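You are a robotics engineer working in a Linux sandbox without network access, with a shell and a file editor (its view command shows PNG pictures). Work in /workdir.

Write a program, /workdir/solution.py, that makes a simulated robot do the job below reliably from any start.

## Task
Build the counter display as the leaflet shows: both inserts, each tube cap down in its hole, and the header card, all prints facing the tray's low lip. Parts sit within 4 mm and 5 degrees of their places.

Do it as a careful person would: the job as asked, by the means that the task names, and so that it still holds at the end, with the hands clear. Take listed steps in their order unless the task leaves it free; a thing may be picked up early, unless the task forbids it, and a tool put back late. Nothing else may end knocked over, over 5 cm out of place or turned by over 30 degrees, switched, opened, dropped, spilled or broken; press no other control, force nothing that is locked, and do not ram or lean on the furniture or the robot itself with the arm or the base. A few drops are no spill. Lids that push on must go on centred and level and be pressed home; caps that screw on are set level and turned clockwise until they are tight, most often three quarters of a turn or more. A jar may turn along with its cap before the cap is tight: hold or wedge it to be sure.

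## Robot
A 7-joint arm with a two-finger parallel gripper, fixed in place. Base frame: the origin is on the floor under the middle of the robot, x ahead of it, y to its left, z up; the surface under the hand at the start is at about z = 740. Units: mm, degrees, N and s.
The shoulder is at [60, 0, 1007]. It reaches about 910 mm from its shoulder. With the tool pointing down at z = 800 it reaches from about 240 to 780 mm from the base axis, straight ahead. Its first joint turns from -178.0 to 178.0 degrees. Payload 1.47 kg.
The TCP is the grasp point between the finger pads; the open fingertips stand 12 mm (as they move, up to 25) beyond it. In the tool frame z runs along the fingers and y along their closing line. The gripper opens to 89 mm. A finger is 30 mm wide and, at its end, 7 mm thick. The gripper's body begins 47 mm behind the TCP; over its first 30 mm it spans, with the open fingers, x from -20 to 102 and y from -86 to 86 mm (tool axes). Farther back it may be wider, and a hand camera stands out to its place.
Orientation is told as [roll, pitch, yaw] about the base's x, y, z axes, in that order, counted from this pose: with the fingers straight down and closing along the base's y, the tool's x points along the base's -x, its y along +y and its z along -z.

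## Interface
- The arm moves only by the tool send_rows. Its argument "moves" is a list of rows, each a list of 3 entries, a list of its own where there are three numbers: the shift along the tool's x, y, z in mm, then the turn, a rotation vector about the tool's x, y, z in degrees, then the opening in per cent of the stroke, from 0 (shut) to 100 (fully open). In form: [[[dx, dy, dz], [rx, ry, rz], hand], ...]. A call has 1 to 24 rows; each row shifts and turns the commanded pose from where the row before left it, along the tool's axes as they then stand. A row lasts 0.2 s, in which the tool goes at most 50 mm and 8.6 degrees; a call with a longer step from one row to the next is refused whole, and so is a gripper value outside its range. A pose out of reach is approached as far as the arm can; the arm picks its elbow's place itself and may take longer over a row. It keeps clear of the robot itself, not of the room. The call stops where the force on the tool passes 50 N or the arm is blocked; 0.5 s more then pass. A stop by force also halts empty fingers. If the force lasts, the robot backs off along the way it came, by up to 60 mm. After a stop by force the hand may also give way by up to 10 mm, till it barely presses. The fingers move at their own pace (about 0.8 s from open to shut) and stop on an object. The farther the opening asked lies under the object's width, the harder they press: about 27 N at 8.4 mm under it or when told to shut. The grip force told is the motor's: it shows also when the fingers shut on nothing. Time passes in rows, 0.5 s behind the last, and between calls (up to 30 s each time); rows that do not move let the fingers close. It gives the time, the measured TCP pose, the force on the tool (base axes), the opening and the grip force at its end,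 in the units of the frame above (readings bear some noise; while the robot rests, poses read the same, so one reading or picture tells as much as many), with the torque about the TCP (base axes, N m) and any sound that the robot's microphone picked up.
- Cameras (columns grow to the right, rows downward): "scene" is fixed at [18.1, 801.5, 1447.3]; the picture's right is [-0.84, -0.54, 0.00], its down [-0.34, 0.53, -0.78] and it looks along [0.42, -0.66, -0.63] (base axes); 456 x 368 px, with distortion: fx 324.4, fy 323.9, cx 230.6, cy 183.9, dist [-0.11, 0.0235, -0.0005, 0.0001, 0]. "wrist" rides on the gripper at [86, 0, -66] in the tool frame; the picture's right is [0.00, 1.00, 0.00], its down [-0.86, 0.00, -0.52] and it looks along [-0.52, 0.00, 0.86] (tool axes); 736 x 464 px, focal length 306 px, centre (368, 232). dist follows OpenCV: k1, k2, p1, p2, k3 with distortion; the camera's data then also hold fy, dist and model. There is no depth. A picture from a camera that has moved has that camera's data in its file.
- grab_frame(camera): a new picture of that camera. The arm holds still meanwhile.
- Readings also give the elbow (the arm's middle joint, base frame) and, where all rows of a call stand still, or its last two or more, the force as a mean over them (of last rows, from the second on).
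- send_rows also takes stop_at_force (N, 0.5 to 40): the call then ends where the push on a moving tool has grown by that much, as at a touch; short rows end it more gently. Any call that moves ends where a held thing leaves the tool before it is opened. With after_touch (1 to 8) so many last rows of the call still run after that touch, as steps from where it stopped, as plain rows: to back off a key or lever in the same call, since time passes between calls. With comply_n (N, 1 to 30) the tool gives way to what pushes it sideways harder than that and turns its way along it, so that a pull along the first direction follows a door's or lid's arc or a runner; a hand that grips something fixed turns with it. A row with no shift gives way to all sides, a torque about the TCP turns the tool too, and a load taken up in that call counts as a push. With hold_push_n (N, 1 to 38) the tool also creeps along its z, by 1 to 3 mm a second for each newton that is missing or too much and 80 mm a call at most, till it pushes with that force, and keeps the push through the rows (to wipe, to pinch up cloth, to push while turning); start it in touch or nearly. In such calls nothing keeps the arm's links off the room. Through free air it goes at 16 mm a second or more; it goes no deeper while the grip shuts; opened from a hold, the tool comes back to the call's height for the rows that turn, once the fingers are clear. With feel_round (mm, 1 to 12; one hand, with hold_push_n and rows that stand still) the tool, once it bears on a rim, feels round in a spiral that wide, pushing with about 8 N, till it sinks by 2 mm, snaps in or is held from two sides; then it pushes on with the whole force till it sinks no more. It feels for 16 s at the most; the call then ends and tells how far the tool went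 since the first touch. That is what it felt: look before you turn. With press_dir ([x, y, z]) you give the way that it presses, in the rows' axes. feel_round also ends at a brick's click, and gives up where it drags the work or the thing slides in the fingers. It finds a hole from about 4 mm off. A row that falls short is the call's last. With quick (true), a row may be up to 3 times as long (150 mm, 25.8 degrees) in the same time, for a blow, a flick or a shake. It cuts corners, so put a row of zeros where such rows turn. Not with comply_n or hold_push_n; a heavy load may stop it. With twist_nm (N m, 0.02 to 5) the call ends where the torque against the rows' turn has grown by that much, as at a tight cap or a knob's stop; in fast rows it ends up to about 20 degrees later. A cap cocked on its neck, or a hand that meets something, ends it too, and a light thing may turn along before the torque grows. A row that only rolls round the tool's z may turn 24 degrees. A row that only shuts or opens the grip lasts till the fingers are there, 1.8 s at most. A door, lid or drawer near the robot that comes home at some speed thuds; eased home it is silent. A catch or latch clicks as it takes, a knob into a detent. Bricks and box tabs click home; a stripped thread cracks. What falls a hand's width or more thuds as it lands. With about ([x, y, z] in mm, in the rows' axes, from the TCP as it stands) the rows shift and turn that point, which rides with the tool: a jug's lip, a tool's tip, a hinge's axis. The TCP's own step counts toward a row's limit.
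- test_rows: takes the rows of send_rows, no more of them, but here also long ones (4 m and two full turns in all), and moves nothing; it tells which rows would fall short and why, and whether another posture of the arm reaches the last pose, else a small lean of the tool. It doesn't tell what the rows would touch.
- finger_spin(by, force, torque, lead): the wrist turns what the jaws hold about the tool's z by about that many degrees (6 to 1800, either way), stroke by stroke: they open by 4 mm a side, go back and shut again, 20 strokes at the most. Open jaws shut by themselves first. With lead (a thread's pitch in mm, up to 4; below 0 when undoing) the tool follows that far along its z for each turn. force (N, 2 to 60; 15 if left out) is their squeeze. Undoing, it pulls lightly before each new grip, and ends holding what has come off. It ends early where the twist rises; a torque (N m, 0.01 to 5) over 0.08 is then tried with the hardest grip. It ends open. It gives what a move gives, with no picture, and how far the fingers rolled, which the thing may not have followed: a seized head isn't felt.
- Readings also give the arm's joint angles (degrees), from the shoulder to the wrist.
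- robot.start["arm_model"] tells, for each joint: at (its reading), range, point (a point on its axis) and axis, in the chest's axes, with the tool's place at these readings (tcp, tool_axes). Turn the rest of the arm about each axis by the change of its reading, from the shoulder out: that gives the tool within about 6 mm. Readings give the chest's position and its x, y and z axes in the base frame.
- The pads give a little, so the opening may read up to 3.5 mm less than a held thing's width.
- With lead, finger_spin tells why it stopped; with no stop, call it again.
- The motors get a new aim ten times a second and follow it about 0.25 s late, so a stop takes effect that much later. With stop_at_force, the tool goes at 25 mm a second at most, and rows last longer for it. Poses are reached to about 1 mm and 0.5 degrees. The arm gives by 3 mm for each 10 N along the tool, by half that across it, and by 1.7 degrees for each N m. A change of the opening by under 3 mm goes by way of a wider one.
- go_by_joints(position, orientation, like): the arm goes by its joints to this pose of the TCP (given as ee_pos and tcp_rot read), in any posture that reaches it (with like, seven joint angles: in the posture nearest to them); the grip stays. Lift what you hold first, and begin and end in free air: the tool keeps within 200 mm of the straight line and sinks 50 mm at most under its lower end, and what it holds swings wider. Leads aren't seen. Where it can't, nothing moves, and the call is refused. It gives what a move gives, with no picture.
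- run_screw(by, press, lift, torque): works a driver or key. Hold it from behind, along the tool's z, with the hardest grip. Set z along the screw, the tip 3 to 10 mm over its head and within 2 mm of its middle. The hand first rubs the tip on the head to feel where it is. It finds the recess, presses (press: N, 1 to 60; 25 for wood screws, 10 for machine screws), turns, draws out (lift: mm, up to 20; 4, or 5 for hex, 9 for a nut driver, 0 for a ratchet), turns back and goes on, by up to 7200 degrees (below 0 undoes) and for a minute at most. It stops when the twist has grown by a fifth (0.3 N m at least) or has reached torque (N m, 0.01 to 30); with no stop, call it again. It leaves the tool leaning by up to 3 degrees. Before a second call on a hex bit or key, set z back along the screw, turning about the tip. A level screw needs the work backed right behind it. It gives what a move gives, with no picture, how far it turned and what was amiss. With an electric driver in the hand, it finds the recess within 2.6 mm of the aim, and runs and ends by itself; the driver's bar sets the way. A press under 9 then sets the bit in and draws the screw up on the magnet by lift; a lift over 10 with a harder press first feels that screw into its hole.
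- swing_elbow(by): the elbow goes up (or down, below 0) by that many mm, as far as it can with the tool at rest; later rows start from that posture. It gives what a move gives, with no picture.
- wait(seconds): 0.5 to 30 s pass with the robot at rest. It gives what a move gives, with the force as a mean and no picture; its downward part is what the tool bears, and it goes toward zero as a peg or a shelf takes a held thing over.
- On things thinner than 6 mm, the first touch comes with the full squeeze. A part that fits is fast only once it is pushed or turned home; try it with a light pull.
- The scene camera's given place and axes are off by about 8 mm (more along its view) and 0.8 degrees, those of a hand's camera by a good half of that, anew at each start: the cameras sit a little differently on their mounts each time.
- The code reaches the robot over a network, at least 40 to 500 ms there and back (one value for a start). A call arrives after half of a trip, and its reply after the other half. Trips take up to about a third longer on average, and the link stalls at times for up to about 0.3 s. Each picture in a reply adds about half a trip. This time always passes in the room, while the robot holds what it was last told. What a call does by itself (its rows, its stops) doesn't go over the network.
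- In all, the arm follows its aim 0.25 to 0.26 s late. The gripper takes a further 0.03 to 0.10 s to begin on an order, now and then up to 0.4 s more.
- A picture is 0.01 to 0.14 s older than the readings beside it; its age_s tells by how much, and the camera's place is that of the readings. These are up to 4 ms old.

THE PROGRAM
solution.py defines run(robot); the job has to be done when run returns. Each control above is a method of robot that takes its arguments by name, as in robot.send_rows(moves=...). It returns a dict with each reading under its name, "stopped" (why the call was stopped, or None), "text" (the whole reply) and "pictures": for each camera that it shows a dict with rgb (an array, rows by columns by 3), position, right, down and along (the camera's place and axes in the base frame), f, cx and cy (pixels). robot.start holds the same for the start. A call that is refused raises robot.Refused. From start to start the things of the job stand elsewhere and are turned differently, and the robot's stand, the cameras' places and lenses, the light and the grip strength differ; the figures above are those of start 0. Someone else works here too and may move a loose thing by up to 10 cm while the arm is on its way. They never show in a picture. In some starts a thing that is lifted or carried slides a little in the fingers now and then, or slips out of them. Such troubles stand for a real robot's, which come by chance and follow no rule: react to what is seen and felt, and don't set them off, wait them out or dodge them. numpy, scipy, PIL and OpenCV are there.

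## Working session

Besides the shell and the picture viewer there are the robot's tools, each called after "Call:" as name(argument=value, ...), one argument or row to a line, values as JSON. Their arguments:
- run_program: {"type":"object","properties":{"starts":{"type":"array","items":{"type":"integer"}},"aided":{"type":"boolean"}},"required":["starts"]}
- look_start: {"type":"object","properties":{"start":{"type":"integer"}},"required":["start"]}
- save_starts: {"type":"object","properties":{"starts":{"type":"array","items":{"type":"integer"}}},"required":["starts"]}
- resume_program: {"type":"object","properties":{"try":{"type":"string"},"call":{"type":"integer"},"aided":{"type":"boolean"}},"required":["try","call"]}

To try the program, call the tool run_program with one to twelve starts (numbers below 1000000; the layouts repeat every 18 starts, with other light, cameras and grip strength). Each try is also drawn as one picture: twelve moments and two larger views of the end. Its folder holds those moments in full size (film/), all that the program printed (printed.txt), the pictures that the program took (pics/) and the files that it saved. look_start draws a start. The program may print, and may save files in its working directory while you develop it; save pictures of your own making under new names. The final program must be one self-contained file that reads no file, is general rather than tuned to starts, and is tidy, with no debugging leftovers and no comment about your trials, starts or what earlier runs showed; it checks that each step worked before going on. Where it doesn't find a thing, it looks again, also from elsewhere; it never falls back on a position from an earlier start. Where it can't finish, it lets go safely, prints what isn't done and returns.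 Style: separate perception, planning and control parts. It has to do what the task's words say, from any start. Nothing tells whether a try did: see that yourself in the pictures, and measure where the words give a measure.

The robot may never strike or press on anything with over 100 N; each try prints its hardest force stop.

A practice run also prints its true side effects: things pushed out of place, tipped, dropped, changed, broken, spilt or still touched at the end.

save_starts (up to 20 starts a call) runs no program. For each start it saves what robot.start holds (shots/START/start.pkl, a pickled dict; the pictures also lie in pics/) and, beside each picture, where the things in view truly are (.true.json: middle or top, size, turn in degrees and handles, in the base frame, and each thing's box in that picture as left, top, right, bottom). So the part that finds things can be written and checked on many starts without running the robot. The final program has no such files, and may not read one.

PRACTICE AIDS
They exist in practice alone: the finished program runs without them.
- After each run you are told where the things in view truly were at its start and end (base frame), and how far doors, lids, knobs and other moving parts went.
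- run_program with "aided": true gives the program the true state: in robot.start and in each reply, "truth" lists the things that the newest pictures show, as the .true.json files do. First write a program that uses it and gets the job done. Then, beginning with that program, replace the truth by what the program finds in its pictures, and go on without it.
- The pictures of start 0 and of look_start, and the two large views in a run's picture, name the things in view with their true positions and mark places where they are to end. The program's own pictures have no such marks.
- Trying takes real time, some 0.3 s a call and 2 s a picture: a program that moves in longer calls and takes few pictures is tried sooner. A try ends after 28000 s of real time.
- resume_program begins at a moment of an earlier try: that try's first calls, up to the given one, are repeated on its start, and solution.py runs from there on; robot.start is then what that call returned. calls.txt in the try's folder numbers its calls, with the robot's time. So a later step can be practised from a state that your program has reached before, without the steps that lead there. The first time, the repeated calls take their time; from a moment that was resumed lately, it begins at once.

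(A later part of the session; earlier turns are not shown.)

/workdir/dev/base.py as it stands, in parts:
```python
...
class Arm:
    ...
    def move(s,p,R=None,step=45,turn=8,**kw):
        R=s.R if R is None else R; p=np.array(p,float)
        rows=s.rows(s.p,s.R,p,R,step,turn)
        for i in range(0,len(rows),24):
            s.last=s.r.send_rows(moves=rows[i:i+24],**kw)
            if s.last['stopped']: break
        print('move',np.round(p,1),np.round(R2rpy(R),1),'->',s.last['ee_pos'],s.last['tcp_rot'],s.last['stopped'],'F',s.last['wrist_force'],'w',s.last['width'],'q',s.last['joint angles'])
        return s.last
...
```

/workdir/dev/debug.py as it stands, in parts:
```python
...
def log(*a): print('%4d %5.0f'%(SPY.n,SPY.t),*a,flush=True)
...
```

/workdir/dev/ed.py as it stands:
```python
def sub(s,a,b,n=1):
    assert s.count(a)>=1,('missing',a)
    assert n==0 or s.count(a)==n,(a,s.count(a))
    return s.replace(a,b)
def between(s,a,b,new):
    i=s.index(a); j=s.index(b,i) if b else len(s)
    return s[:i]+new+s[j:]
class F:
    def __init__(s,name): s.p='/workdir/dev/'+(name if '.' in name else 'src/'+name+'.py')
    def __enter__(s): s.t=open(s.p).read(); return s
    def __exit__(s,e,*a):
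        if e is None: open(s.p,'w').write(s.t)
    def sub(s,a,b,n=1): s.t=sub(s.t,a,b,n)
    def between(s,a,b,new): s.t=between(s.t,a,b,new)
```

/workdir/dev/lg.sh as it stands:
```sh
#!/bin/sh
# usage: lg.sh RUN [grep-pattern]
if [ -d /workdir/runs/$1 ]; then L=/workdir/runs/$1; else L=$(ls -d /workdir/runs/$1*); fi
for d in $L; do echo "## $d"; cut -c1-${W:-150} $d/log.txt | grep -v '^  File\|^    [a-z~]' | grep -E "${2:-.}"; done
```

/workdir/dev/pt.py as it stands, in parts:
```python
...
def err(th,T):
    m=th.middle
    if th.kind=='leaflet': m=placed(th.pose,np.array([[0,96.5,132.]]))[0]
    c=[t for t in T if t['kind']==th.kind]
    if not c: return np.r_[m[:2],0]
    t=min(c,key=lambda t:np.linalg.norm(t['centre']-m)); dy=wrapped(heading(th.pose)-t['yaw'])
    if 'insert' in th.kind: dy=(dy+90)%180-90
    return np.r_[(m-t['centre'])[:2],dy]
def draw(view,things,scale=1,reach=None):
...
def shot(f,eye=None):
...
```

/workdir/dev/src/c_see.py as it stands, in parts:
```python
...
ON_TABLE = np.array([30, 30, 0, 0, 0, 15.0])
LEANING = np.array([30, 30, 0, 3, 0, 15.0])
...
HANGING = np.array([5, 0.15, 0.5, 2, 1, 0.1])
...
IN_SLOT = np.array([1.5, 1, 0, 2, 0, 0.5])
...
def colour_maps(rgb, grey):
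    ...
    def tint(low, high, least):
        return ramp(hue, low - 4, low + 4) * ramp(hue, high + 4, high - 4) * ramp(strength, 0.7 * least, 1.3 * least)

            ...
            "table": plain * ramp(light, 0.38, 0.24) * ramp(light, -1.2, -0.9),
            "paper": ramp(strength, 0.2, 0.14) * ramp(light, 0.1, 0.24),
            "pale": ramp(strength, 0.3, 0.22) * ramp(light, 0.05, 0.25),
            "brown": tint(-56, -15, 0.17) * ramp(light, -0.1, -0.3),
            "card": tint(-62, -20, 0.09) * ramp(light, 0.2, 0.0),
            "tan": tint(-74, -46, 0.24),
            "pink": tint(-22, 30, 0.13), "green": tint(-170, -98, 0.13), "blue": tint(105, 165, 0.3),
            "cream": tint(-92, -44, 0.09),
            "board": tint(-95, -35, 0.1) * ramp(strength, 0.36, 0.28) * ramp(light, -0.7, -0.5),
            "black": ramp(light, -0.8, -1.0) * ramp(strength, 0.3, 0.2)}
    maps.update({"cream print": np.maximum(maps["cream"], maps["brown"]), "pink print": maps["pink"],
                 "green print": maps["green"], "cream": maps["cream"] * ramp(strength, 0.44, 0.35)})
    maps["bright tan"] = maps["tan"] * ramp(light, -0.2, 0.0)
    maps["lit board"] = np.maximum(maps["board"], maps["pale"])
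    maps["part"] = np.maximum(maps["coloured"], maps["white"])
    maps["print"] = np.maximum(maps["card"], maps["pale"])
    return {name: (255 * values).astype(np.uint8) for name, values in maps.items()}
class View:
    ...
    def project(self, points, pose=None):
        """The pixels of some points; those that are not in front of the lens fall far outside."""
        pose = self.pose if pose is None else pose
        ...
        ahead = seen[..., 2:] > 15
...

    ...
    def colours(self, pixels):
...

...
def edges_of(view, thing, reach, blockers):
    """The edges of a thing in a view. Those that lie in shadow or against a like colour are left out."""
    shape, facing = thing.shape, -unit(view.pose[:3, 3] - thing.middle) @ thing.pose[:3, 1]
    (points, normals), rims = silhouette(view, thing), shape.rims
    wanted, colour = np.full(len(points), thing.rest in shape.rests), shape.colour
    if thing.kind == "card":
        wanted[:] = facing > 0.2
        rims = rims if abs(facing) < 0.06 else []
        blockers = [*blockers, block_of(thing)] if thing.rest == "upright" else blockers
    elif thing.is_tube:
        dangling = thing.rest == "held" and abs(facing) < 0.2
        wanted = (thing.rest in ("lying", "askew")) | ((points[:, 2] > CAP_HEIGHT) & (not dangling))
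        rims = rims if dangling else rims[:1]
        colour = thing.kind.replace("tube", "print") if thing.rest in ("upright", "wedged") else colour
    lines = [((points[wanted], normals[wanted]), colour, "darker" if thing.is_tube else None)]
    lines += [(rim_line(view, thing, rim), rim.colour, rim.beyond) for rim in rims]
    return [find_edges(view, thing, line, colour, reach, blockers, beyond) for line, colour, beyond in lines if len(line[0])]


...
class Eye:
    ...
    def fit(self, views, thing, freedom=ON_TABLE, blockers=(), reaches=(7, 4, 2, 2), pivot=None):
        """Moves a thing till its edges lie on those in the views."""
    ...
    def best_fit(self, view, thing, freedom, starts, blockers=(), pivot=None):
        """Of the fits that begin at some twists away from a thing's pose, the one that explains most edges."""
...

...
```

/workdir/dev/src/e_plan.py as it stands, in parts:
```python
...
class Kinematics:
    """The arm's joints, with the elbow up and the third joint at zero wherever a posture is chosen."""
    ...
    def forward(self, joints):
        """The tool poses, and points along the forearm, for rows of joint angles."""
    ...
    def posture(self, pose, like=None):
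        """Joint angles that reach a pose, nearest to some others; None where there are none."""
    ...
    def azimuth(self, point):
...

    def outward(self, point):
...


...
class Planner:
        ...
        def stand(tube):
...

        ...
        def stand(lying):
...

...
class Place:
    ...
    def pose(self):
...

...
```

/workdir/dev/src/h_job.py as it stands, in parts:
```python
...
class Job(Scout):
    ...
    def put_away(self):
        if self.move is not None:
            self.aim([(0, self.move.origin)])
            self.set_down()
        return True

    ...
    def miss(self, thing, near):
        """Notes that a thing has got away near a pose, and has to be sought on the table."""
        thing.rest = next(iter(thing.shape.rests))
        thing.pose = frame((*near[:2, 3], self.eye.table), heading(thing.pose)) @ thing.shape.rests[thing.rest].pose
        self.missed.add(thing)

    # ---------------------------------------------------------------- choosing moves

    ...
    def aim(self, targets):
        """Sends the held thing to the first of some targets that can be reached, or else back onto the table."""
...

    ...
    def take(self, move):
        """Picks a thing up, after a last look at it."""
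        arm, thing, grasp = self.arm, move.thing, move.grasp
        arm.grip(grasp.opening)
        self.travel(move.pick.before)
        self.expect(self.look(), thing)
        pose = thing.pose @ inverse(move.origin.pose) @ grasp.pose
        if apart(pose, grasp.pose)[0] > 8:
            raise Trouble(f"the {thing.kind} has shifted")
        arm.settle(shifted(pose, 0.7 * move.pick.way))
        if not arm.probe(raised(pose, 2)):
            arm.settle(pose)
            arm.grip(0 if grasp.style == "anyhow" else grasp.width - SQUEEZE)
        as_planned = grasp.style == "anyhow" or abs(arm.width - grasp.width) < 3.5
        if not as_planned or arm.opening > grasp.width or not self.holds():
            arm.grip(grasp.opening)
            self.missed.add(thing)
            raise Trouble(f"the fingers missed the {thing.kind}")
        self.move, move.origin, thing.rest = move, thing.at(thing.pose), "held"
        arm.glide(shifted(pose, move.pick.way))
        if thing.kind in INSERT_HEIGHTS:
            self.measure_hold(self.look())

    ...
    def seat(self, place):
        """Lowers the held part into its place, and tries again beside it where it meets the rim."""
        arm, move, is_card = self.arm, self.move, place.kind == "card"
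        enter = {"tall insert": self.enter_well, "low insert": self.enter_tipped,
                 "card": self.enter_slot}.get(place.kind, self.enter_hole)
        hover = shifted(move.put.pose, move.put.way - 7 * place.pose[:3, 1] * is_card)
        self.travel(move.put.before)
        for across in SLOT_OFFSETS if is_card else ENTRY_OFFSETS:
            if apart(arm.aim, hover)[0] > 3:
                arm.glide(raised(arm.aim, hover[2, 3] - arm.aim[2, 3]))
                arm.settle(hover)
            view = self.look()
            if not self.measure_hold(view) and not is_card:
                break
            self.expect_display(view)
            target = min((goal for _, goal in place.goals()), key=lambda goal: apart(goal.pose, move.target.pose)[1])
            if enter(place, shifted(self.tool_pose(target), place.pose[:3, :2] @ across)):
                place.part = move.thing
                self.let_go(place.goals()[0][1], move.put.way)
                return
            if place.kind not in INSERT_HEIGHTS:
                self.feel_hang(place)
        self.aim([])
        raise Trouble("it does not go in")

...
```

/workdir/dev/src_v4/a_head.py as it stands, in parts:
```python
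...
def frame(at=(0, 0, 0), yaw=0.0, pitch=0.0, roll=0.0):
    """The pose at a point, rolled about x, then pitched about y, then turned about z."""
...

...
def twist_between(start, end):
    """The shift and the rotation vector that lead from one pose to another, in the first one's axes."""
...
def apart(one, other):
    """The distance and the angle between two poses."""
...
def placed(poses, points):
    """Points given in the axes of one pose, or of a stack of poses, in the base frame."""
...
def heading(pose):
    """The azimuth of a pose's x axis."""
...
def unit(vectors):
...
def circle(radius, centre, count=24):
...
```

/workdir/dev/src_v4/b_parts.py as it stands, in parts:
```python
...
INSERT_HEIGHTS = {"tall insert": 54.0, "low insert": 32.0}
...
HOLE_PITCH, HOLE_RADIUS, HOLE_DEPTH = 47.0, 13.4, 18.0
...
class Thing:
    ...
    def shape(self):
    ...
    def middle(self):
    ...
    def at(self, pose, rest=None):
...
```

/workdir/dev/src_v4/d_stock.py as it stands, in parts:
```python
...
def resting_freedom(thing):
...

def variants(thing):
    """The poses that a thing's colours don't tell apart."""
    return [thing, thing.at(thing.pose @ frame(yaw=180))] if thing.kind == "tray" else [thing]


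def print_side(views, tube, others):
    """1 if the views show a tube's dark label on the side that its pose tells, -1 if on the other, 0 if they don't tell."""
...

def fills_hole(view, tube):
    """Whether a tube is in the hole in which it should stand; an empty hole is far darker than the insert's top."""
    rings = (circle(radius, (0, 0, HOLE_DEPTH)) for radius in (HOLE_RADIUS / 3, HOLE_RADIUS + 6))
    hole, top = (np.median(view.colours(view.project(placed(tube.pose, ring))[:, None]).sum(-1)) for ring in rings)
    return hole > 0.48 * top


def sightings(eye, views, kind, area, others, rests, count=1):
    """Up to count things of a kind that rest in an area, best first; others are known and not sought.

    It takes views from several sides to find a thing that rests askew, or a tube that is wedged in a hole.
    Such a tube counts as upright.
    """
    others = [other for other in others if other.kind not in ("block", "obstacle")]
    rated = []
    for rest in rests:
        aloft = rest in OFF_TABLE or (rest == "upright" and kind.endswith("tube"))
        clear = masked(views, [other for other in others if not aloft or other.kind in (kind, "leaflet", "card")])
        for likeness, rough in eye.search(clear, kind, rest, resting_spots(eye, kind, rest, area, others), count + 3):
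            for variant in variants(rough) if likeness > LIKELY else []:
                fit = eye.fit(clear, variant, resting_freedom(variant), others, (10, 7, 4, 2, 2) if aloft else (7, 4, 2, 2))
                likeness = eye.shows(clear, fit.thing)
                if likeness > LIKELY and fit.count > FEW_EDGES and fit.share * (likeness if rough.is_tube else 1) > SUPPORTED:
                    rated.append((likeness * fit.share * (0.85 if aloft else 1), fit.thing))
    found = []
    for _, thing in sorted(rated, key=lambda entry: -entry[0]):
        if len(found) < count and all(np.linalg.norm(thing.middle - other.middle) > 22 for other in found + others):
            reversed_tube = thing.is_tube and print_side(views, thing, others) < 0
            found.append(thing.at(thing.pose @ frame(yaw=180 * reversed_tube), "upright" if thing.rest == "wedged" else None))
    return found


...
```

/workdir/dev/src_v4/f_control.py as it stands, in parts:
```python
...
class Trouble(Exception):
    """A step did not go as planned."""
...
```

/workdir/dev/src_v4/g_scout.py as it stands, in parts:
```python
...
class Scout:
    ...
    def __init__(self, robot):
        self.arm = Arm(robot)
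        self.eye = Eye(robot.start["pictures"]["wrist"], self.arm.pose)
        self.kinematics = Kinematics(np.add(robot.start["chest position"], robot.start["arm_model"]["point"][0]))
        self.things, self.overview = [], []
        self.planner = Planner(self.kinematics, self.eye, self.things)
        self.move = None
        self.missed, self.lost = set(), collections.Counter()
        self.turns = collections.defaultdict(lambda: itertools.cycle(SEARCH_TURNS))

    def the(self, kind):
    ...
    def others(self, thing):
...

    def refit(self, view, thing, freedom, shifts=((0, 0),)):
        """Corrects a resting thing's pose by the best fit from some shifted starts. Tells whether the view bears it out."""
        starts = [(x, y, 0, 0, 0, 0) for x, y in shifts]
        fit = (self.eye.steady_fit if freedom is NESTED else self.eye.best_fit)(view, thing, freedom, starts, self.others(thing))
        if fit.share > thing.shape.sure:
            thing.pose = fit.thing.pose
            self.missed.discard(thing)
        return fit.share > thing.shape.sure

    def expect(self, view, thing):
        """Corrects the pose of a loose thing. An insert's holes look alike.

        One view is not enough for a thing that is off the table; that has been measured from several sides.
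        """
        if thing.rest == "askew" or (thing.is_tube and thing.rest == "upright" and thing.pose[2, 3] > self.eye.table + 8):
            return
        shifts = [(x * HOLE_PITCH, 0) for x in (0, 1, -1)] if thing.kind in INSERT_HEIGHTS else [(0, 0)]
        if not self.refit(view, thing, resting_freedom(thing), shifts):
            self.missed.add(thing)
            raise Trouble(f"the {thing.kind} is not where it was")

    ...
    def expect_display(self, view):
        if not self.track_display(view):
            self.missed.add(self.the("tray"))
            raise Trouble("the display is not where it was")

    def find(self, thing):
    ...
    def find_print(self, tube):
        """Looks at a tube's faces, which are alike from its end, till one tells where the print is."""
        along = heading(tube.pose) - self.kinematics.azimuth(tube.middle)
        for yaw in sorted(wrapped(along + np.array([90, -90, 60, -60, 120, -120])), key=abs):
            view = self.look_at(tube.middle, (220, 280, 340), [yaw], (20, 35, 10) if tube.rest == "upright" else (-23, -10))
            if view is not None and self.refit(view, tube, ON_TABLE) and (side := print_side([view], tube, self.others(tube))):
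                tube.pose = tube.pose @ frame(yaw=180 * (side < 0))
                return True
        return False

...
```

```bash
cd /workdir && python3 - <<'E'
exec(open('/workdir/dev/ed.py').read())
with F('d_stock') as f:
    f.between('def fills_hole(view, tube):','def sightings','''def fills_hole(view, tube):
    """Whether a tube is in the hole in which it should stand. An empty hole is far darker than the insert's top, and no greener."""
    rings = (circle(radius, (0, 0, HOLE_DEPTH)) for radius in (HOLE_RADIUS / 3, HOLE_RADIUS + 6))
    hole, top = (np.median(view.colours(view.project(placed(tube.pose, ring))[:, None])[:, 0], 0) for ring in rings)
    red, green, _ = (hole + 6) / (top + 6)
    return hole.sum() > 0.58 * top.sum() or green > 1.04 * red


''')
with F('c_see') as f:
    f.sub('''        rims = rims if abs(facing) < 0.06 else []
''','''        rims = [rim for rim in rims if abs(facing) < 0.06 or (abs(facing) < 0.35 and rim.outward[1] * facing >= 0)]
''')
with F('g_scout') as f:
    f.sub('''        self.missed, self.lost = set(), collections.Counter()
''','''        self.missed, self.lost, self.doubts = set(), collections.Counter(), []
''')
    f.sub('''            self.missed.add(thing)
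            raise Trouble(f"the {thing.kind} is not where it was")
''','''            self.doubt(thing)

    def doubt(self, thing):
        """Has a thing sought that a view does not show, unless that was done for this very view and it was there."""
        poses = (thing.pose, self.arm.pose)
        if not any(all(apart(*pair)[0] < 8 for pair in zip(poses, earlier)) for earlier in self.doubts):
            self.doubts.append(poses)
            self.missed.add(thing)
            raise Trouble(f"the {thing.kind} is not where it was")
''')
    f.sub('''            self.missed.add(self.the("tray"))
            raise Trouble("the display is not where it was")
''','''            self.doubt(self.the("tray"))
''')
    f.sub('''        along = heading(tube.pose) - self.kinematics.azimuth(tube.middle)
''','''        along, others = heading(tube.pose) - self.kinematics.azimuth(tube.middle), self.others(tube)
''')
    f.sub('''            if view is not None and self.refit(view, tube, ON_TABLE) and (side := print_side([view], tube, self.others(tube))):
''','''            fit = view and self.eye.fit([view], tube, ON_TABLE, others)
            if fit and fit.share > tube.shape.sure and (side := print_side([view], fit.thing, others)):
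''')
with F('h_job') as f:
    f.sub('''            self.aim([(0, self.move.origin)])
''','''            self.aim([])
''')
    f.sub('''        self.move, move.origin, thing.rest = move, thing.at(thing.pose), "held"
''','''        self.move, move.origin, thing.rest = move, thing.at(thing.pose), "held"
        self.missed.discard(thing)
''')
E
cat > /tmp/a.py <<'E'
exec(open('/workdir/dev/pt.py').read())
import re
for d in sorted(glob.glob('/workdir/runs/02[2-5]*')+glob.glob('/workdir/runs/03*')):
    for k in re.findall(r'refit p(\d+) card',open(d+'/log.txt').read())[:3]:
        v=shot(d+'/p%s.pkl'%k); c=v.get('card'); fit=v.eye.best_fit(v,c,LEANING if c.rest!='built' else IN_SLOT,[np.zeros(6)],[t for t in v.things if t is not c])
        print(d[-11:],k,c.rest,'facing %.2f'%(-unit(v.pose[:3,3]-c.middle)@c.pose[:3,1]),fit.count,'%.2f'%fit.share,err(c,v.truth),err(fit.thing,v.truth))
E
python3 /tmp/a.py
```

```text
022_start16 072 upright facing 0.01 51 0.58 [-0.22  0.92  0.31] [-0.01  0.59  0.28]
022_start16 083 upright facing 0.00 60 0.68 [ 0.2  -0.16  0.5 ] [-0.61  0.21  0.4 ]
022_start16 085 built facing 0.01 62 0.86 [ 0.05 -3.78 -0.06] [ 0.03  0.08 -0.26]
023_start38 072 upright facing -0.01 50 0.57 [-0.11 -1.52  0.7 ] [-0.16 -0.53  0.38]
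023_start38 074 built facing -0.00 66 0.85 [ 3.06  0.13 -0.06] [-0.59  0.34  0.05]
023_start39 064 upright facing 0.01 55 0.62 [ 0.05 -0.81  0.24] [0.13 0.42 0.19]
023_start39 066 built facing -0.00 61 0.78 [-0.49 -0.89 -0.34] [-0.32  0.12 -0.22]
/024_start1 091 upright facing 0.06 32 0.74 [0.26 0.04 0.2 ] [-2.82  1.03 -2.  ]
/024_start1 093 built facing -0.00 50 0.74 [0.49 3.15 0.36] [-0.7  -0.52  0.33]
024_start40 072 upright facing 0.01 67 0.76 [ 0.09 -0.08 -0.22] [-0.18  0.49 -0.23]
024_start40 074 built facing 0.02 72 0.92 [2.18 1.04 0.48] [ 0.53 -0.07  0.37]
025_start36 089 upright facing -0.01 37 0.42 [ 0.44  0.3  -0.23] [ 1.12 -1.52  0.13]
025_start36 091 built facing -0.00 54 0.69 [ 3.66 -1.22 -0.39] [-0.32  0.15 -0.26]
025_start41 081 upright facing -0.00 76 0.86 [ 0.29 -0.15  0.44] [-0.34 -0.51  0.23]
025_start41 083 built facing -0.00 59 0.76 [1.36 3.01 0.38] [-0.08  0.43  0.3 ]
025_start44 109 upright facing -0.01 78 0.89 [ 0.14 -0.14 -0.29] [ 0.05 -0.26 -0.35]
025_start44 111 built facing -0.00 74 0.95 [ 3.42 -0.88  0.27] [ 0.06 -0.08  0.3 ]
030_start45 098 upright facing 0.00 59 0.67 [ 0.37 -0.28 -0.37] [ 0.54 -0.05 -0.33]
030_start45 100 built facing 0.00 64 0.96 [-0.9   0.02 -0.35] [-0.78  0.33 -0.37]
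030_start46 068 upright facing 0.02 75 0.85 [0.75 0.31 0.06] [0.21 0.51 0.15]
030_start46 070 built facing 0.01 53 0.74 [ 0.12  2.63 -0.06] [-0.06 -0.03  0.15]
030_start47 065 upright facing -0.00 24 0.27 [-0.11 -0.61  0.02] [-0.35 -0.57 -0.12]
030_start47 070 upright facing 0.00 25 0.28 [ 0.15  0.46 -0.35] [ 0.66  2.62 -0.12]
030_start47 075 upright facing -0.00 28 0.32 [-0.16  0.48 -0.41] [ 0.51  1.48 -0.15]
030_start48 061 upright facing -0.01 53 0.85 [ 0.63 -0.86  1.16] [-0.26  1.   -0.13]
030_start48 076 upright facing -0.01 60 0.91 [ 0.74  2.   -0.13] [0.63 0.02 0.02]
030_start48 087 built facing -0.01 61 0.78 [ 1.03  1.2  -0.22] [-0.41 -0.07 -0.33]
030_start49 078 upright facing -0.02 69 0.81 [-0.04  0.47 -0.44] [-0.46  0.44 -0.28]
030_start49 080 built facing -0.01 43 0.57 [-0.42  0.25  0.2 ] [-0.08  0.05  0.16]
031_start37 071 upright facing 0.06 44 0.92 [ 0.44 -0.3   0.16] [ 0.22 -0.33 -0.13]
031_start37 076 upright facing 0.06 66 0.75 [-0.24 -0.22 -0.14] [ 0.11 -0.56 -0.16]
031_start37 078 built facing -0.02 22 0.35 [ 0.3  -2.22  0.3 ] [ 0.47 -3.13  0.16]
031_start48 060 upright facing 0.01 74 0.84 [ 0.64 -1.3   0.99] [ 0.01  0.3  -0.14]
031_start48 062 built facing -0.00 53 0.68 [-0.43  2.47 -0.36] [-0.    0.16 -0.42]
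031_start50 067 upright facing 0.01 83 0.94 [0.17 0.07 0.39] [-0.14  0.16  0.25]
031_start50 069 built facing 0.01 51 0.67 [-0.19 -3.01  0.4 ] [-0.42 -0.16  0.27]
031_start51 066 upright facing 0.07 62 0.70 [-0.42 -1.39  0.75] [ 0.16  0.24 -0.32]
031_start51 071 upright facing 0.07 40 0.83 [ 0.23  0.33 -0.43] [-0.62 -0.02 -0.26]
031_start51 076 upright facing 0.06 35 0.73 [ 0.05 -0.19 -0.26] [ 0.12 -0.19 -0.3 ]
031_start53 074 upright facing 0.00 70 0.80 [ 2.13 -2.01  0.2 ] [-0.8   0.37 -0.25]
031_start53 076 built facing 0.01 72 0.92 [-1.23 -1.75 -0.24] [-0.1  -0.29 -0.15]
```

```bash
cd /workdir && for r in 02[2-5]* 03*; do :; done; for d in runs/02[2-5]* runs/03*; do echo -n "${d:5} "; awk '/FILL 10/{p=1} p' $d/log.txt | grep " hold p" | head -1 | cut -c12-120; echo; done | grep hold; cat > /tmp/a.py <<'E'
exec(open('/workdir/dev/pt.py').read())
ims=[]
for f in ('030_start47/p065','030_start47/p076','031_start37/p078'):
    v=shot('/workdir/runs/%s.pkl'%f); c=v.get('card'); print(v.eye.grey)
    fit=v.eye.best_fit(v,c,LEANING if c.rest!='held' else HANGING,[np.zeros(6)],[])
    a=draw(v,[fit.thing],2,2); raw=cv2.resize(v.d['pic']['rgb'][:,:,::-1],None,fx=2,fy=2,interpolation=cv2.INTER_CUBIC)
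    ims+=[raw[:,660:820],a[:,660:820],cv2.cvtColor(cv2.resize(v.maps['board'],None,fx=2,fy=2),8)[:,690:790]]
cv2.imwrite('/workdir/view/a.png',np.hstack(ims))
E
python3 /tmp/a.py
```

```text
022_start16   hold p084 True 0.86 [-0.4  0.6  0.1  0.2 -0.   0. ] err [ 0.1  0.4  0.4 -0.1] tilt 0 w 2.9
023_start38   hold p073 True 0.88 [-0.8  0.3  0.   0.1  0.3 -0. ] err [-0.4 -0.6 -0.5 -0.2] tilt 0 w 2.8
023_start39   hold p065 True 0.98 [ 1.5 -0.3 -0.  -0.1 -0.3 -0. ] err [-0.7 -0.4  0.3 -0.3] tilt 0 w 3.1
024_start1   hold p092 True 0.95 [-1.4  0.4 -0.8  0.1  0.6 -0.1] err [ 0.6 -0.6 -0.2  0.1] tilt 0 w 2.7
024_start40   hold p073 True 0.85 [ 1.2 -0.2 -0.2 -0.1 -0.5 -0.1] err [-0.   0.3  0.4 -0.6] tilt 0 w 2.5
025_start36   hold p090 True 0.87 [-1.2  0.5 -0.1  0.1  0.3  0. ] err [ 0.1 -0.5  0.  -0.4] tilt 0 w 2.5
025_start41   hold p082 True 0.99 [-0.7  0.1 -0.   0.1  0.3 -0. ] err [-0.2 -0.1  0.3  0.4] tilt 0 w 2.9
025_start44   hold p110 True 0.98 [-4.8  0.3 -0.5  0.1  1.3 -0. ] err [-0.  -0.7  3.8  0.4] tilt 1 w 2.5
030_start45   hold p099 True 0.94 [ 0.4  0.2 -0.   0.  -0.1  0. ] err [ 0.3 -0.1 -0.1 -0.1] tilt 0 w 2.9
030_start46   hold p069 True 0.88 [ 0.7  0.3  0.2  0.1 -0.1  0. ] err [ 0.1 -0.5  0.8 -0.2] tilt 0 w 2.9
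030_start47   hold p076 True 0.99 [ 2.1  0.4  0.1  0.1 -0.1 -0. ] err [ 0.  -0.1  0.6 -0.2] tilt 0 w 2.8
030_start48   hold p062 True 0.95 [-6.6  0.2 -0.9  0.1  1.8  0. ] err [ 3.7  1.5 -0.1 -0.1] tilt 0 w 2.8
030_start49   hold p079 True 0.76 [ 1.4  0.3 -0.1  0.1 -0.3 -0. ] err [0.4 0.8 1.3 0.4] tilt 0 w 2.8
031_start37   hold p077 True 0.66 [-0.6  0.2 -0.1  0.   0.1 -0. ] err [-0.4 -0.3 -0.5  0.2] tilt 0 w 2.9
031_start48   hold p061 True 0.88 [ 0.4  0.2  0.2  0.1  0.1 -0. ] err [ 0.4 -0.3  0.6 -0. ] tilt 0 w 2.8
031_start50   hold p068 True 0.95 [-1.1  0.3 -0.1  0.1  0.2  0. ] err [ 0.  -0.3  0.1  0.1] tilt 0 w 3.0
031_start53   hold p075 True 0.88 [ 0.5 -0.1  0.2 -0.  -0.2 -0. ] err [ 0.2 -0.2  0.4 -0.4] tilt 0 w 2.9
[133.12 134.19 125.36]
[133.12 134.19 125.36]
[131.97 132.23 133.36]
```

View /workdir/view/a.png

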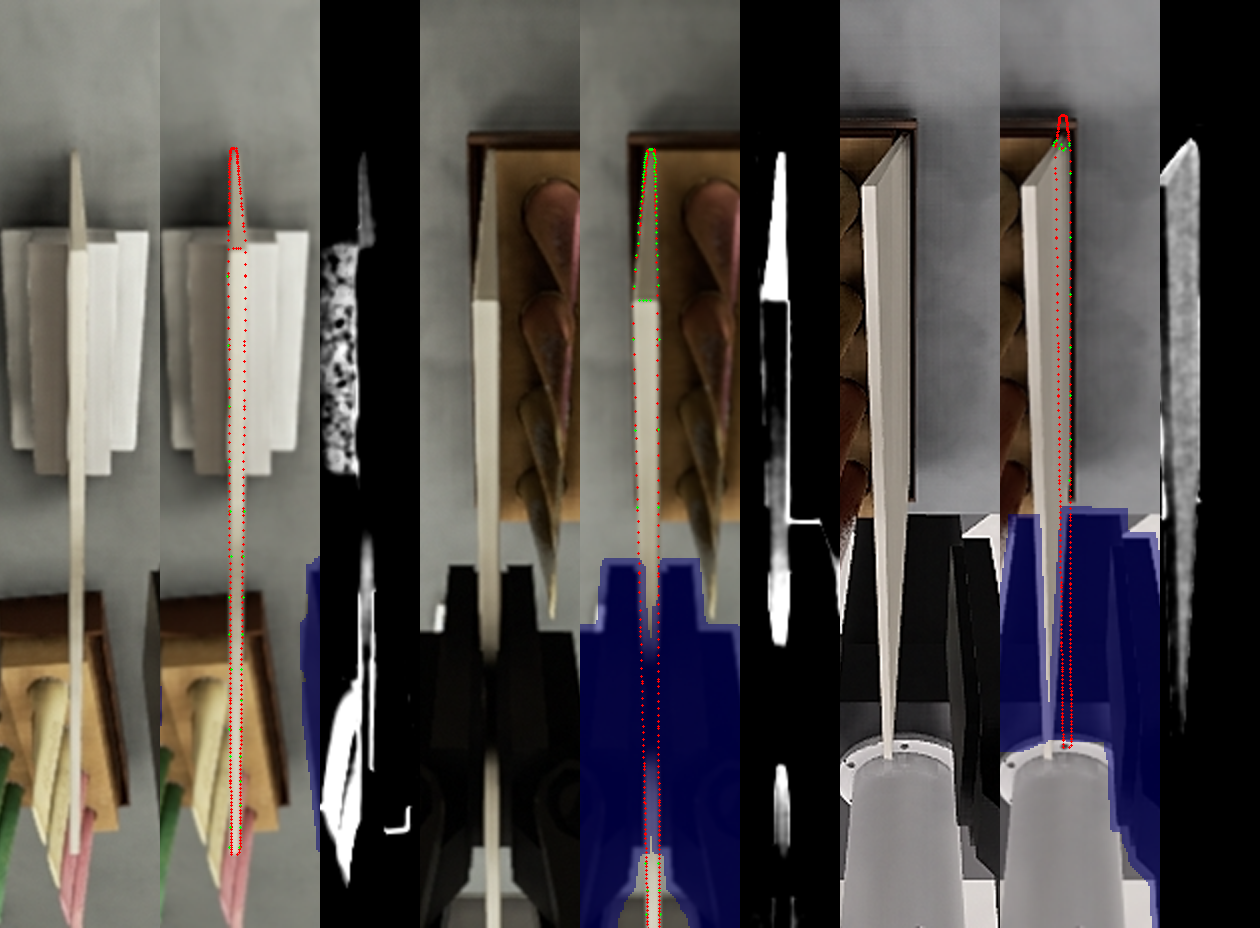

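```bash
cd /workdir && python3 - <<'E'
exec(open('/workdir/dev/ed.py').read())
with F('c_see') as f:
    f.sub('"board": tint(-95, -35, 0.1)','"board": tint(-95, -35, 0.08)')
with F('g_scout') as f:
    f.between('    def refit(self','        fit = (self.eye.steady_fit','''    def refit(self, view, thing, freedom):
        """Corrects a resting thing's pose by a view. Tells whether the view bears it out.

        A loose insert's holes look alike, and the card may lean either way, so these are fitted from several starts.
        """
        sways = {"card": (0, 0, 0, 2, 0, 0)} if thing.rest == "built" or thing.kind == "card" else {thing.kind: (HOLE_PITCH, 0, 0, 0, 0, 0)}
        starts = [sign * np.array(sways[thing.kind]) for sign in (0, 1, -1)] if thing.kind in sways and not thing.is_tube else [np.zeros(6)]
''')
E
python3 - <<'E'
exec(open('/workdir/dev/ed.py').read())
with F('g_scout') as f:
    f.between('    def refit(self','        fit = (self.eye.steady_fit','''    def refit(self, view, thing, freedom):
        """Corrects a resting thing's pose by a view. Tells whether the view bears it out."""
        starts = first_guesses(thing)
''')
    f.between('''        """Corrects the pose of a loose thing. An insert''','            self.doubt(thing)','''        """Corrects the pose of a loose thing.

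        One view is not enough for a thing that is off the table; that has been measured from several sides.
        """
        off_table = thing.rest == "askew" or (thing.is_tube and thing.rest == "upright" and thing.pose[2, 3] > self.eye.table + 8)
        if not off_table and not self.refit(view, thing, resting_freedom(thing)):
''')
with F('d_stock') as f:
    f.sub('''def variants(thing):''','''def first_guesses(thing):
    """The twists from which a thing is fitted: the card may lean either way, and a loose insert's holes look alike."""
    if thing.kind == "card":
        return [(0, 0, 0, lean, 0, 0) for lean in (0, 2, -2)]
    loose_insert = thing.kind in INSERT_HEIGHTS and thing.rest != "built"
    return [(holes * HOLE_PITCH, 0, 0, 0, 0, 0) for holes in ((0, 1, -1) if loose_insert else (0,))]


def variants(thing):''')
E
cat > /tmp/a.py <<'E'
exec(open('/workdir/dev/pt.py').read())
import re
out=[]
for d in sorted(glob.glob('/workdir/runs/02[2-5]*')+glob.glob('/workdir/runs/03*')):
    for k in re.findall(r'refit p(\d+) card',open(d+'/log.txt').read())[:3]:
        v=shot(d+'/p%s.pkl'%k); c=v.get('card'); fit=v.eye.best_fit(v,c,LEANING if c.rest!='built' else IN_SLOT,first_guesses(c),[t for t in v.things if t is not c])
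        out.append([fit.share,*err(fit.thing,v.truth)])
        if fit.share<0.6 or np.abs(out[-1][1:]).max()>1.2: print(d[-11:],k,c.rest,'facing %.2f'%(-unit(v.pose[:3,3]-c.middle)@c.pose[:3,1]),fit.count,'%.2f'%fit.share,err(c,v.truth),err(fit.thing,v.truth))
print(np.percentile(np.abs(out),[0,10,50,90,100],axis=0))
E
python3 /tmp/a.py; grep -n "refit(" dev/src/*.py; W=170 dev/lg.sh 031_start37 'TROUBLE|FIND|found|FILL|thud|MISSED'; W=170 dev/lg.sh 031_start53 'TROUBLE|FIND|found|thud|MISSED'
```

```text
/024_start1 091 upright facing 0.06 42 0.54 [0.26 0.04 0.2 ] [-3.86  4.46 -2.29]
030_start49 080 built facing -0.01 40 0.53 [-0.42  0.25  0.2 ] [-0.08  0.01  0.17]
[[0.53 0.   0.01 0.01]
 [0.65 0.05 0.06 0.13]
 [0.85 0.27 0.26 0.27]
 [0.96 0.72 0.57 0.39]
 [0.97 3.86 4.46 2.29]]
dev/src/g_scout.py:142:    def refit(self, view, thing, freedom):
dev/src/g_scout.py:157:        if not off_table and not self.refit(view, thing, resting_freedom(thing)):
dev/src/g_scout.py:183:                self.refit(view, part, NESTED)
dev/src/h_job.py:341:            seated = self.refit(view, part, IN_SLOT) or any(self.refit(other, part, IN_SLOT) for other in self.look_around(part.middle))
dev/src/h_job.py:343:            seated &= fills_hole(view, part) if part.is_tube else self.refit(view, part, NESTED)
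## /workdir/runs/031_start37
  62   106 === FILL 0 tall insert [ 0.  25.3  4. ]
  91   140 === FILL 1 low insert [  0.  -31.2   4. ]
  96   148   MISSED p016 [('low insert', array([650., 477., 756.]))]
  96   148   TROUBLE the low insert is not where it was
  98   153 FIND low insert [650.  476.9 756.4]
 116   186   found True upright [618.9 396.8 756.4] err [-0.1 -0.2  0.4  0.2] tilt 0
 146   230 === FILL 2 pink tube [70.5  0.  36. ]
 192   295 === FILL 3 pink tube [23.5  0.  36. ]
 237   358 === FILL 4 cream tube [-23.5   0.   36. ]
 290   437 === FILL 5 cream tube [-70.5   0.   36. ]
 334   501 === FILL 6 green tube [70.5  0.  14. ]
 351   527   TROUBLE the table was not where it was expected
 359   539   TROUBLE the table was not where it was expected
 369   562   TROUBLE the table was not where it was expected
 375   570   TROUBLE the way of the green tube has changed
 381   578   TROUBLE the way of the green tube has changed
 427   640 === FILL 7 green tube [23.5  0.  14. ]
 493   766 === FILL 8 green tube [-23.5   0.   14. ]
 538   832 === FILL 9 pink tube [-70.5   0.   14. ]
 588   905 === FILL 10 card [ 0.  58.7  4. ]
 593   915   TROUBLE the card is not where it was
 594   917 FIND card [ 776.4 -182.3  848.3]
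 612   949   found True upright [ 775.8 -182.2  848.3] err [-0.2 -0.2  0.3 -0.1] tilt 2
## /workdir/runs/031_start53
 297   438   TROUBLE the arm was stopped
 519   774   TROUBLE the table was not where it was expected
```

```bash
cd /workdir && W=190 dev/lg.sh 031_start37 | awk '$1>=334 && $1<=427' | grep -v display;  W=190 dev/lg.sh 031_start53 | awk '($1>=285 && $1<=310)||($1>=500 && $1<=540)' | grep -v display; cat > /tmp/a.py <<'E'
exec(open('/workdir/dev/pt.py').read())
v=shot('/workdir/runs/024_start1/p091.pkl'); c=v.get('card')
for s in first_guesses(c):
    fit=v.eye.best_fit(v,c,LEANING,[s],[t for t in v.things if t is not c]); print(s,fit.count,fit.share,err(fit.thing,v.truth),twist_between(c.pose,fit.thing.pose))
E
python3 /tmp/a.py
```

```text
 334   501   confirm True err [-0.2  0.7  0.4  0.3] tilt 0
 334   501 === FILL 6 green tube [70.5  0.  14. ]
 334   501 take green tube lying [456.1 261.3 748.4] -> upright [490.6 214.9 790.4] flanks cost 21/0/48
 339   508   refit p045 green tube True 0.88 moved [-0.5 -0.4 -0.3] err [-0.3 -0.3  0.4  0.2] tilt 98
 344   516   took w 31.6
 349   525   hold p046 False 0.23 [-0. -0. -0.  0.  0.  0.] err [ 0.6 -1.2 44.1 -1.5] tilt 1 w 37.7
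 351   527    stop: stopped in row 2: the force on the [482.5, 234.5, 836.9] [0.5, -0.2, -0.3] [0.02, -0.02, -0.01] w 37.7
 351   527   TROUBLE the table was not where it was expected
 357   536   hold p047 False 0.16 [-0. -0. -0.  0.  0.  0.] err [ 4.1 -0.1 42.3 -1.5] tilt 3 w 37.7
 359   539    stop: stopped in row 3: the force on the [472.4, 427.8, 835.8] [0.7, 0.4, 0.6] [-0.04, -0.02, -0.06] w 37.7
 359   539   TROUBLE the table was not where it was expected
 367   559   hold p048 False 0.23 [-0. -0. -0.  0.  0.  0.] err [-8.9  9.  32.5 -1.5] tilt 15 w 37.1
 369   562    stop: stopped in row 3: the force on the [601.1, 170.1, 826.4] [0.5, 0.2, 0.0] [0.0, -0.02, 0.01] w 37.1
 369   562   TROUBLE the table was not where it was expected
 375   570   hold p049 True 0.62 [ -0.7  15.1 -28.3   8.5   0.4   0.7] err [ 0.1 19.2 -0.7  0.2] tilt 15 w 36.4
 375   570   TROUBLE the way of the green tube has changed
 381   578   hold p050 True 0.84 [  0.3 -40.1   6.7 -24.8   0.   -0. ] err [ 0.2 -0.5 -1.3  0.3] tilt 24 w 36.4
 381   578   TROUBLE the way of the green tube has changed
 387   586   hold p051 True 0.88 [ 0.3 -0.1  0.5  0.3 -0.2 -0.1] err [ 0.1 -0.6 -1.2  0.5] tilt 1 w 36.4
 390   592    stop: stopped in row 7: the force on the [689.1, 46.9, 817.6] [0.0, -0.1, 0.1] [0.03, 0.01, -0.01] w 36.4
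 392   594 take green tube upright [690.6  64.9 790.4] -> built [420.2  87.  808.4] top cost 98/1/57
 398   605   refit p052 green tube True 0.85 moved [0.  1.5 1.5] err [0.6 0.4 0.4 2. ] tilt 0
 403   612   took w 6.8
 408   620   hold p053 True 0.97 [-0.6  0.2 -0.3  0.1  1.3 -0. ] err [-0.9  0.3 -0.   0.2] tilt 0 w 6.8
 422   635   dips True [-0.1 -0.2 -4.5] n 14 [1.3, -0.5, -0.2] [0.05, -0.04, -0.01]
 423   637    stop: stopped in row 7: the force on the [416.1, 86.5, 866.9] [-1.0, -1.4, 1.0] [-0.01, -0.01, 0.01] w 6.8
 423   637   bottoms True 0.1
 423   637   enter True at [ 0.2 -0.8  0.1] [-1.0, -1.4, 1.0] [-0.01, -0.01, 0.01]
 427   640   confirm True err [0.6 1.3 0.4 0.1] tilt 0
 427   640 === FILL 7 green tube [23.5  0.  14. ]
 427   640 take green tube lying [587.4 294.6 748.4] -> lying [565.6 314.9 748.4] flanks cost 15/0/141
 287   420   took w 30.4
 292   430   hold p035 True 0.94 [-0.1 -0.1 -1.2 -0.4  0.1 -0.2] err [ 0.1  0.  -0.2  0. ] tilt 1 w 30.4
 295   435   SHORT 8 [np.float64(10.0), np.float64(9.0), np.float64(7.0), np.float64(7.0), np.float64(7.0), np.float64(8.0), np.float64(10.0), np.float64(12.0)] [   5.9   69.3    3.9   58.  
 297   438   SHORT 4 [np.float64(40.0), np.float64(24.0), np.float64(11.0), np.float64(12.0)] [   1.7   73.4    4.2   46.3   54.4  103.6 -128.1] time_s: 438.2
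 297   438   TROUBLE the arm was stopped
 502   744   confirm True err [-0.1 -0.   0.4 -0.2] tilt 0
 502   744 === FILL 9 green tube [70.5  0.  14. ]
 502   744 take green tube lying [431.3 318.4 748.4] -> upright [477.2 313.9 790.4] flanks cost 2/0/63
 507   753   refit p061 green tube True 0.86 moved [ 0.7  0.1 -0.3] err [0.  0.2 0.4 0.5] tilt 98
 512   761   took w 30.3
 517   771   hold p062 True 0.72 [ 0.1  0.2 -1.5 -0.5 -0.2  0. ] err [ 0.2  0.2 -0.4  0. ] tilt 1 w 30.3
 519   774   SHORT 6 [np.float64(15.0), np.float64(11.0), np.float64(8.0), np.float64(6.0), np.float64(7.0), np.float64(10.0)] [   7.4   52.2    5.    85.7   52.8   91.6 -143.6] time_s: 774.
 519   774   TROUBLE the table was not where it was expected
 521   778   SHORT 11 [np.float64(38.0), np.float64(34.0), np.float64(29.0), np.float64(25.0), np.float64(20.0), np.float64(16.0), np.float64(12.0), np.float64(8.0), np.float64(5.0), np.floa
 525   784   hold p063 True 0.94 [ 0.1  0.   0.1  0.1 -0.1  0. ] err [-0.2 -0.8 -0.8  0.4] tilt 1 w 30.3
 528   790    stop: stopped in row 8: the force on the [656.9, 216.9, 787.1] [-1.2, -0.1, 0.3] [-0.02, 0.02, 0.0] w 30.3
(0, 0, 0, 0, 0, 0) 34 0.7906976744186046 [-4.28  1.56 -2.97] [ 0.2  -4.67  0.14  0.07 -0.09 -3.16]
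(0, 0, 0, 2, 0, 0) 42 0.5384615384615384 [-3.86  4.46 -2.29] [-2.65 -5.27  0.16  0.04 -0.12 -2.48]
(0, 0, 0, -2, 0, 0) 31 0.7380952380952381 [-3.55 -1.94 -2.86] [ 3.17 -2.9   0.09  0.03 -0.04 -3.06]
```

```bash
cd /workdir && grep -h -A9 "SHORT" runs/02[2-9]*/log.txt runs/03*/log.txt | grep -E "SHORT|ee_pos|tcp_rot|out of reach|approach|keeps|itself|blocked" | sed 's/np.float64//g' | cut -c1-230 | head -70
```

```text
 674  1029   SHORT 6 [(42.0), (28.0), (15.0), (1.0), (12.0), (26.0)] [  3.   51.4   0.3  21.8  -0.4 106.7   0.3] time_s: 1028.8
ee_pos: [702.6, 34.5, 1074.7]
tcp_rot: [0.1, 0.0, -177.2]
out of reach, approached as far as the arm can: row 5 (row
 566   789   SHORT 6 [(25.0), (11.0), (6.0), (20.0), (34.0), (48.0)] [ 18.9  50.4  -2.9  27.9   2.5 101.6  95.9] time_s: 788.7
ee_pos: [682.6, 204.9, 1052.0]
tcp_rot: [-0.1, -0.2, 101.7]
out of reach, approached as far as the arm can: row
 567   969   SHORT 8 [(8.0), (7.0), (7.0), (7.0), (8.0), (9.0), (11.0), (12.0)] [  24.3   52.8    6.3   85.7   52.3   90.4 -143.9] time_s: 968.9
ee_pos: [387.7, 418.5, 800.9]
tcp_rot: [4.7, 70.6, -27.6]
 569   972   SHORT 4 [(41.0), (26.0), (12.0), (13.0)] [  20.3   54.1    5.5   78.8   49.6   97.7 -140.3] time_s: 971.8
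ee_pos: [426.9, 387.2, 827.4]
tcp_rot: [0.6, 71.3, -31.5]
 543   732   SHORT 3 [(1.0), (14.0), (28.0)] [  1.3  60.1   4.8  20.2  -9.4 118.5 -15.2] time_s: 731.8
ee_pos: [657.7, -1.2, 984.5]
tcp_rot: [0.1, -19.4, -163.5]
out of reach, approached as far as the arm can: row 2 (ro
1090  2231   SHORT 8 [(49.0), (34.0), (20.0), (6.0), (10.0), (24.0), (38.0), (53.0)] [-20.9  55.4  -0.1  22.8   3.6  91.7  70.9] time_s: 2230.8
ee_pos: [727.1, -238.7, 1047.6]
tcp_rot: [-10.7, 0.1, 88.6]
out of reach, approached as far as the arm can: row 
 295   435   SHORT 8 [(10.0), (9.0), (7.0), (7.0), (7.0), (8.0), (10.0), (12.0)] [   5.9   69.3    3.9   58.    56.5   95.4 -133.7] time_s: 435.3
ee_pos: [596.4, 295.3, 787.8]
tcp_rot: [3.8, 70.8, -53.2]
 297   438   SHORT 4 [(40.0), (24.0), (11.0), (12.0)] [   1.7   73.4    4.2   46.3   54.4  103.6 -128.1] time_s: 438.2
ee_pos: [619.1, 252.3, 815.1]
tcp_rot: [-0.1, 71.4, -56.5]
 519   774   SHORT 6 [(15.0), (11.0), (8.0), (6.0), (7.0), (10.0)] [   7.4   52.2    5.    85.7   52.8   91.6 -143.6] time_s: 774.1
ee_pos: [498.4, 297.4, 806.0]
tcp_rot: [3.4, 70.7, -46.3]
 521   778   SHORT 11 [(38.0), (34.0), (29.0), (25.0), (20.0), (16.0), (12.0), (8.0), (5.0), (5.0), (8.0)] [   6.6   46.9    5.9   88.2   52.9   93.9 -140.2] time_s: 778.3
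ee_pos: [493.7, 297.6, 848.7]
tcp_rot: [0.0, 71.5, -49.5]
```

```bash
cd /workdir && grep -h -B3 -A12 "SHORT" runs/031_start53/log.txt | sed 's/np.float64//g' | cut -c1-200 | head -90; grep -l "969   SHORT" runs/*/log.txt
```

```text
 282   412   refit p034 pink tube True 0.92 moved [ 0.1 -0.1 -0.3] err [ 0.1  0.4  0.4 -0.1] tilt 98
 287   420   took w 30.4
 292   430   hold p035 True 0.94 [-0.1 -0.1 -1.2 -0.4  0.1 -0.2] err [ 0.1  0.  -0.2  0. ] tilt 1 w 30.4
 295   435   SHORT 8 [(10.0), (9.0), (7.0), (7.0), (7.0), (8.0), (10.0), (12.0)] [   5.9   69.3    3.9   58.    56.5   95.4 -133.7] time_s: 435.3
ee_pos: [596.4, 295.3, 787.8]
tcp_rot: [3.8, 70.8, -53.2]
wrist_force: [0.5, 0.1, -0.2]
torque: [-0.04, -0.01, -0.01]
width: 30.4
grip_force: 25.1
joint angles: [5.9, 69.3, 3.9, 58.0, 56.5, 95.4, -133.7]
elbow: [351.0, 34.6, 1062.2]
joints allow a turn about the tool's z of: [310.0, -4
 297   438   SHORT 4 [(40.0), (24.0), (11.0), (12.0)] [   1.7   73.4    4.2   46.3   54.4  103.6 -128.1] time_s: 438.2
ee_pos: [619.1, 252.3, 815.1]
tcp_rot: [-0.1, 71.4, -56.5]
wrist_force: [-0.2, 0.0, -0.3]
torque: [0.01, 0.03, -0.01]
width: 50.2
grip_force: 0.1
joint angles: [1.7, 73.4, 4.2, 46.3, 54.4, 103.6, -128.1]
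elbow: [356.4, 12.8, 1040.1]
joints allow a turn about the tool's z of: [300.0, -5
 297   438   TROUBLE the arm was stopped
 327   484 take pink tube upright [577.2 313.9 790.4] -> built [608.5  52.7 830.4] top cost 0/0/9
 332   492   refit p043 pink tube True 0.66 moved [6.5 1.7 1.5] err [-0.3  0.6  0.4  1.8] tilt 0
--
 507   753   refit p061 green tube True 0.86 moved [ 0.7  0.1 -0.3] err [0.  0.2 0.4 0.5] tilt 98
 512   761   took w 30.3
 517   771   hold p062 True 0.72 [ 0.1  0.2 -1.5 -0.5 -0.2  0. ] err [ 0.2  0.2 -0.4  0. ] tilt 1 w 30.3
 519   774   SHORT 6 [(15.0), (11.0), (8.0), (6.0), (7.0), (10.0)] [   7.4   52.2    5.    85.7   52.8   91.6 -143.6] time_s: 774.1
ee_pos: [498.4, 297.4, 806.0]
tcp_rot: [3.4, 70.7, -46.3]
wrist_force: [-0.1, 0.4, 0.2]
torque: [-0.01, -0.01, 0.0]
width: 30.3
grip_force: 25.1
joint angles: [7.4, 52.2, 5.0, 85.7, 52.8, 91.6, -143.6]
elbow: [320.1, 40.0, 1145.4]
joints allow a turn about the tool's z of: [320.0, -90.
 519   774   TROUBLE the table was not where it was expected
 521   778   SHORT 11 [(38.0), (34.0), (29.0), (25.0), (20.0), (16.0), (12.0), (8.0), (5.0), (5.0), (8.0)] [   6.6   46.9    5.9   88.2   52.9   93.9 -140.2] time_s: 778.3
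ee_pos: [493.7, 297.6, 848.7]
tcp_rot: [0.0, 71.5, -49.5]
wrist_force: [0.3, 0.2, -0.6]
torque: [-0.02, -0.01, -0.02]
width: 30.3
grip_force: 25.6
joint angles: [6.6, 46.9, 5.9, 88.2, 52.9, 93.9, -140.2]
elbow: [304.0, 36.2, 1170.2]
joints allow a turn about the tool's z of: [320.0, -4
 525   784   hold p063 True 0.94 [ 0.1  0.   0.1  0.1 -0.1  0. ] err [-0.2 -0.8 -0.8  0.4] tilt 1 w 30.3
 528   790    stop: stopped in row 8: the force on the [656.9, 216.9, 787.1] [-1.2, -0.1, 0.3] [-0.02, 0.02, 0.0] w 30.3
 558   835 take green tube upright [652.2 238.9 790.4] -> built [598.3  -3.5 808.4] top cost 0/0/11
runs/025_start36/log.txt
```

```bash
cd /workdir && cat > /tmp/a.py <<'E'
exec(open('/workdir/dev/pt.py').read())
kin=Kinematics((60,0,1007))
for q,ee,rot in (([5.9,69.3,3.9,58.0,56.5,95.4,-133.7],[596.4,295.3,787.8],[3.8,70.8,-53.2]),([1.7,73.4,4.2,46.3,54.4,103.6,-128.1],[619.1,252.3,815.1],[-0.1,71.4,-56.5]),([7.4,52.2,5.0,85.7,52.8,91.6,-143.6],[498.4,297.4,806],[3.4,70.7,-46.3]),([6.6,46.9,5.9,88.2,52.9,93.9,-140.2],[493.7,297.6,848.7],[0,71.5,-49.5]),([24.3,52.8,6.3,85.7,52.3,90.4,-143.9],[387.7,418.5,800.9],[4.7,70.6,-27.6])):
    p,fa=kin.forward(q); P=frame(ee,rot[2],rot[1],rot[0])@np.diag([-1.,1,-1,1])
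    print(twist_between(P,p[0]),'wrist',fa[0,-1],'flange',placed(p[0],np.array([[0,0,-247.]]))[0],'own',kin.posture(P,np.array(q)))
for f in ('031_start53/p035','031_start53/p062'):
    v=shot('/workdir/runs/%s.pkl'%f); print(v.d['tool'][:3,3],Rotation.from_matrix((v.d['tool']@np.diag([-1.,1,-1,1]))[:3,:3]).as_euler('xyz',degrees=True),kin.posture(v.d['tool']))
    print([(t.kind,t.middle.round().tolist()) for t in v.things if t.rest!='built'])
E
python3 /tmp/a.py; sed -n '292,298p;517,522p' runs/031_start53/calls.txt; ls runs/031_start53/film
```

```text
[-0.55  0.03  0.59  0.04  0.08  0.04] wrist [666.46  83.31 916.21] flange [722.78  99.48 867.81] own [   7.85   69.12    0.     57.93   59.64   96.9  -134.51]
[ 0.32  0.04 -0.25  0.02  0.   -0.03] wrist [690.69  36.78 938.65] flange [748.87  57.29 894.26] own [   3.4    73.39    0.     46.14   57.96  104.94 -128.87]
[-0.32  0.54 -0.51 -0.02  0.02  0.04] wrist [600.97 104.38 944.1 ] flange [649.33 118.86 887.28] own [  11.06   52.      0.     85.62   55.8    93.74 -144.99]
[ 0.36  0.28  0.39  0.07  0.01 -0.11] wrist [596.8  102.71 982.48] flange [645.97 120.23 927.24] own [  10.88   46.78    0.     87.94   56.04   96.3  -141.58]
[-0.3   0.33 -0.24 -0.03  0.02  0.04] wrist [542.55 264.62 939.03] flange [584.52 292.98 882.37] own [  28.89   52.58    0.     85.44   56.13   93.17 -145.6 ]
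[589.3 295.5 831.6] [  0.1  71.1 -56.7] [   7.88   62.16    0.     63.64   59.72   97.97 -132.28]
[('leaflet', [931.0, 186.0, 873.0]), ('tin', [946.0, -401.0, 795.0]), ('card', [724.0, -271.0, 848.0]), ('tray', [534.0, 38.0, 759.0]), ('pink tube', [577.0, 314.0, 835.0]), ('pink tube', [438.0, -347.0, 748.0]), ('green tube', [571.0, -288.0, 748.0]), ('green tube', [572.0, 209.0, 748.0]), ('green tube', [431.0, 318.0, 748.0]), ('block', [727.0, -269.0, 757.0])]
[492.1 297.2 832.7] [ -0.4  71.1 -49.4] [  11.11   48.46    0.     87.47   55.47   95.48 -142.58]
[('leaflet', [931.0, 186.0, 873.0]), ('tin', [946.0, -401.0, 795.0]), ('card', [724.0, -271.0, 848.0]), ('tray', [533.0, 39.0, 759.0]), ('green tube', [478.0, 314.0, 836.0]), ('block', [727.0, -269.0, 757.0])]
292 429.9 s grab_frame
293 431.0 s go_by_joints
294 432.9 s send_rows
295 435.3 s send_rows
296 436.6 s send_rows
297 438.2 s send_rows
298 439.4 s wait
517 771.1 s grab_frame
518 772.2 s go_by_joints
519 774.1 s send_rows
520 775.4 s wait
521 778.3 s send_rows
522 782.2 s send_rows
00_0s.png
01_49s.png
02_78s.png
03_115s.png
04_162s.png
05_227s.png
06_289s.png
07_399s.png
08_557s.png
09_725s.png
10_808s.png
11_933s.png
```

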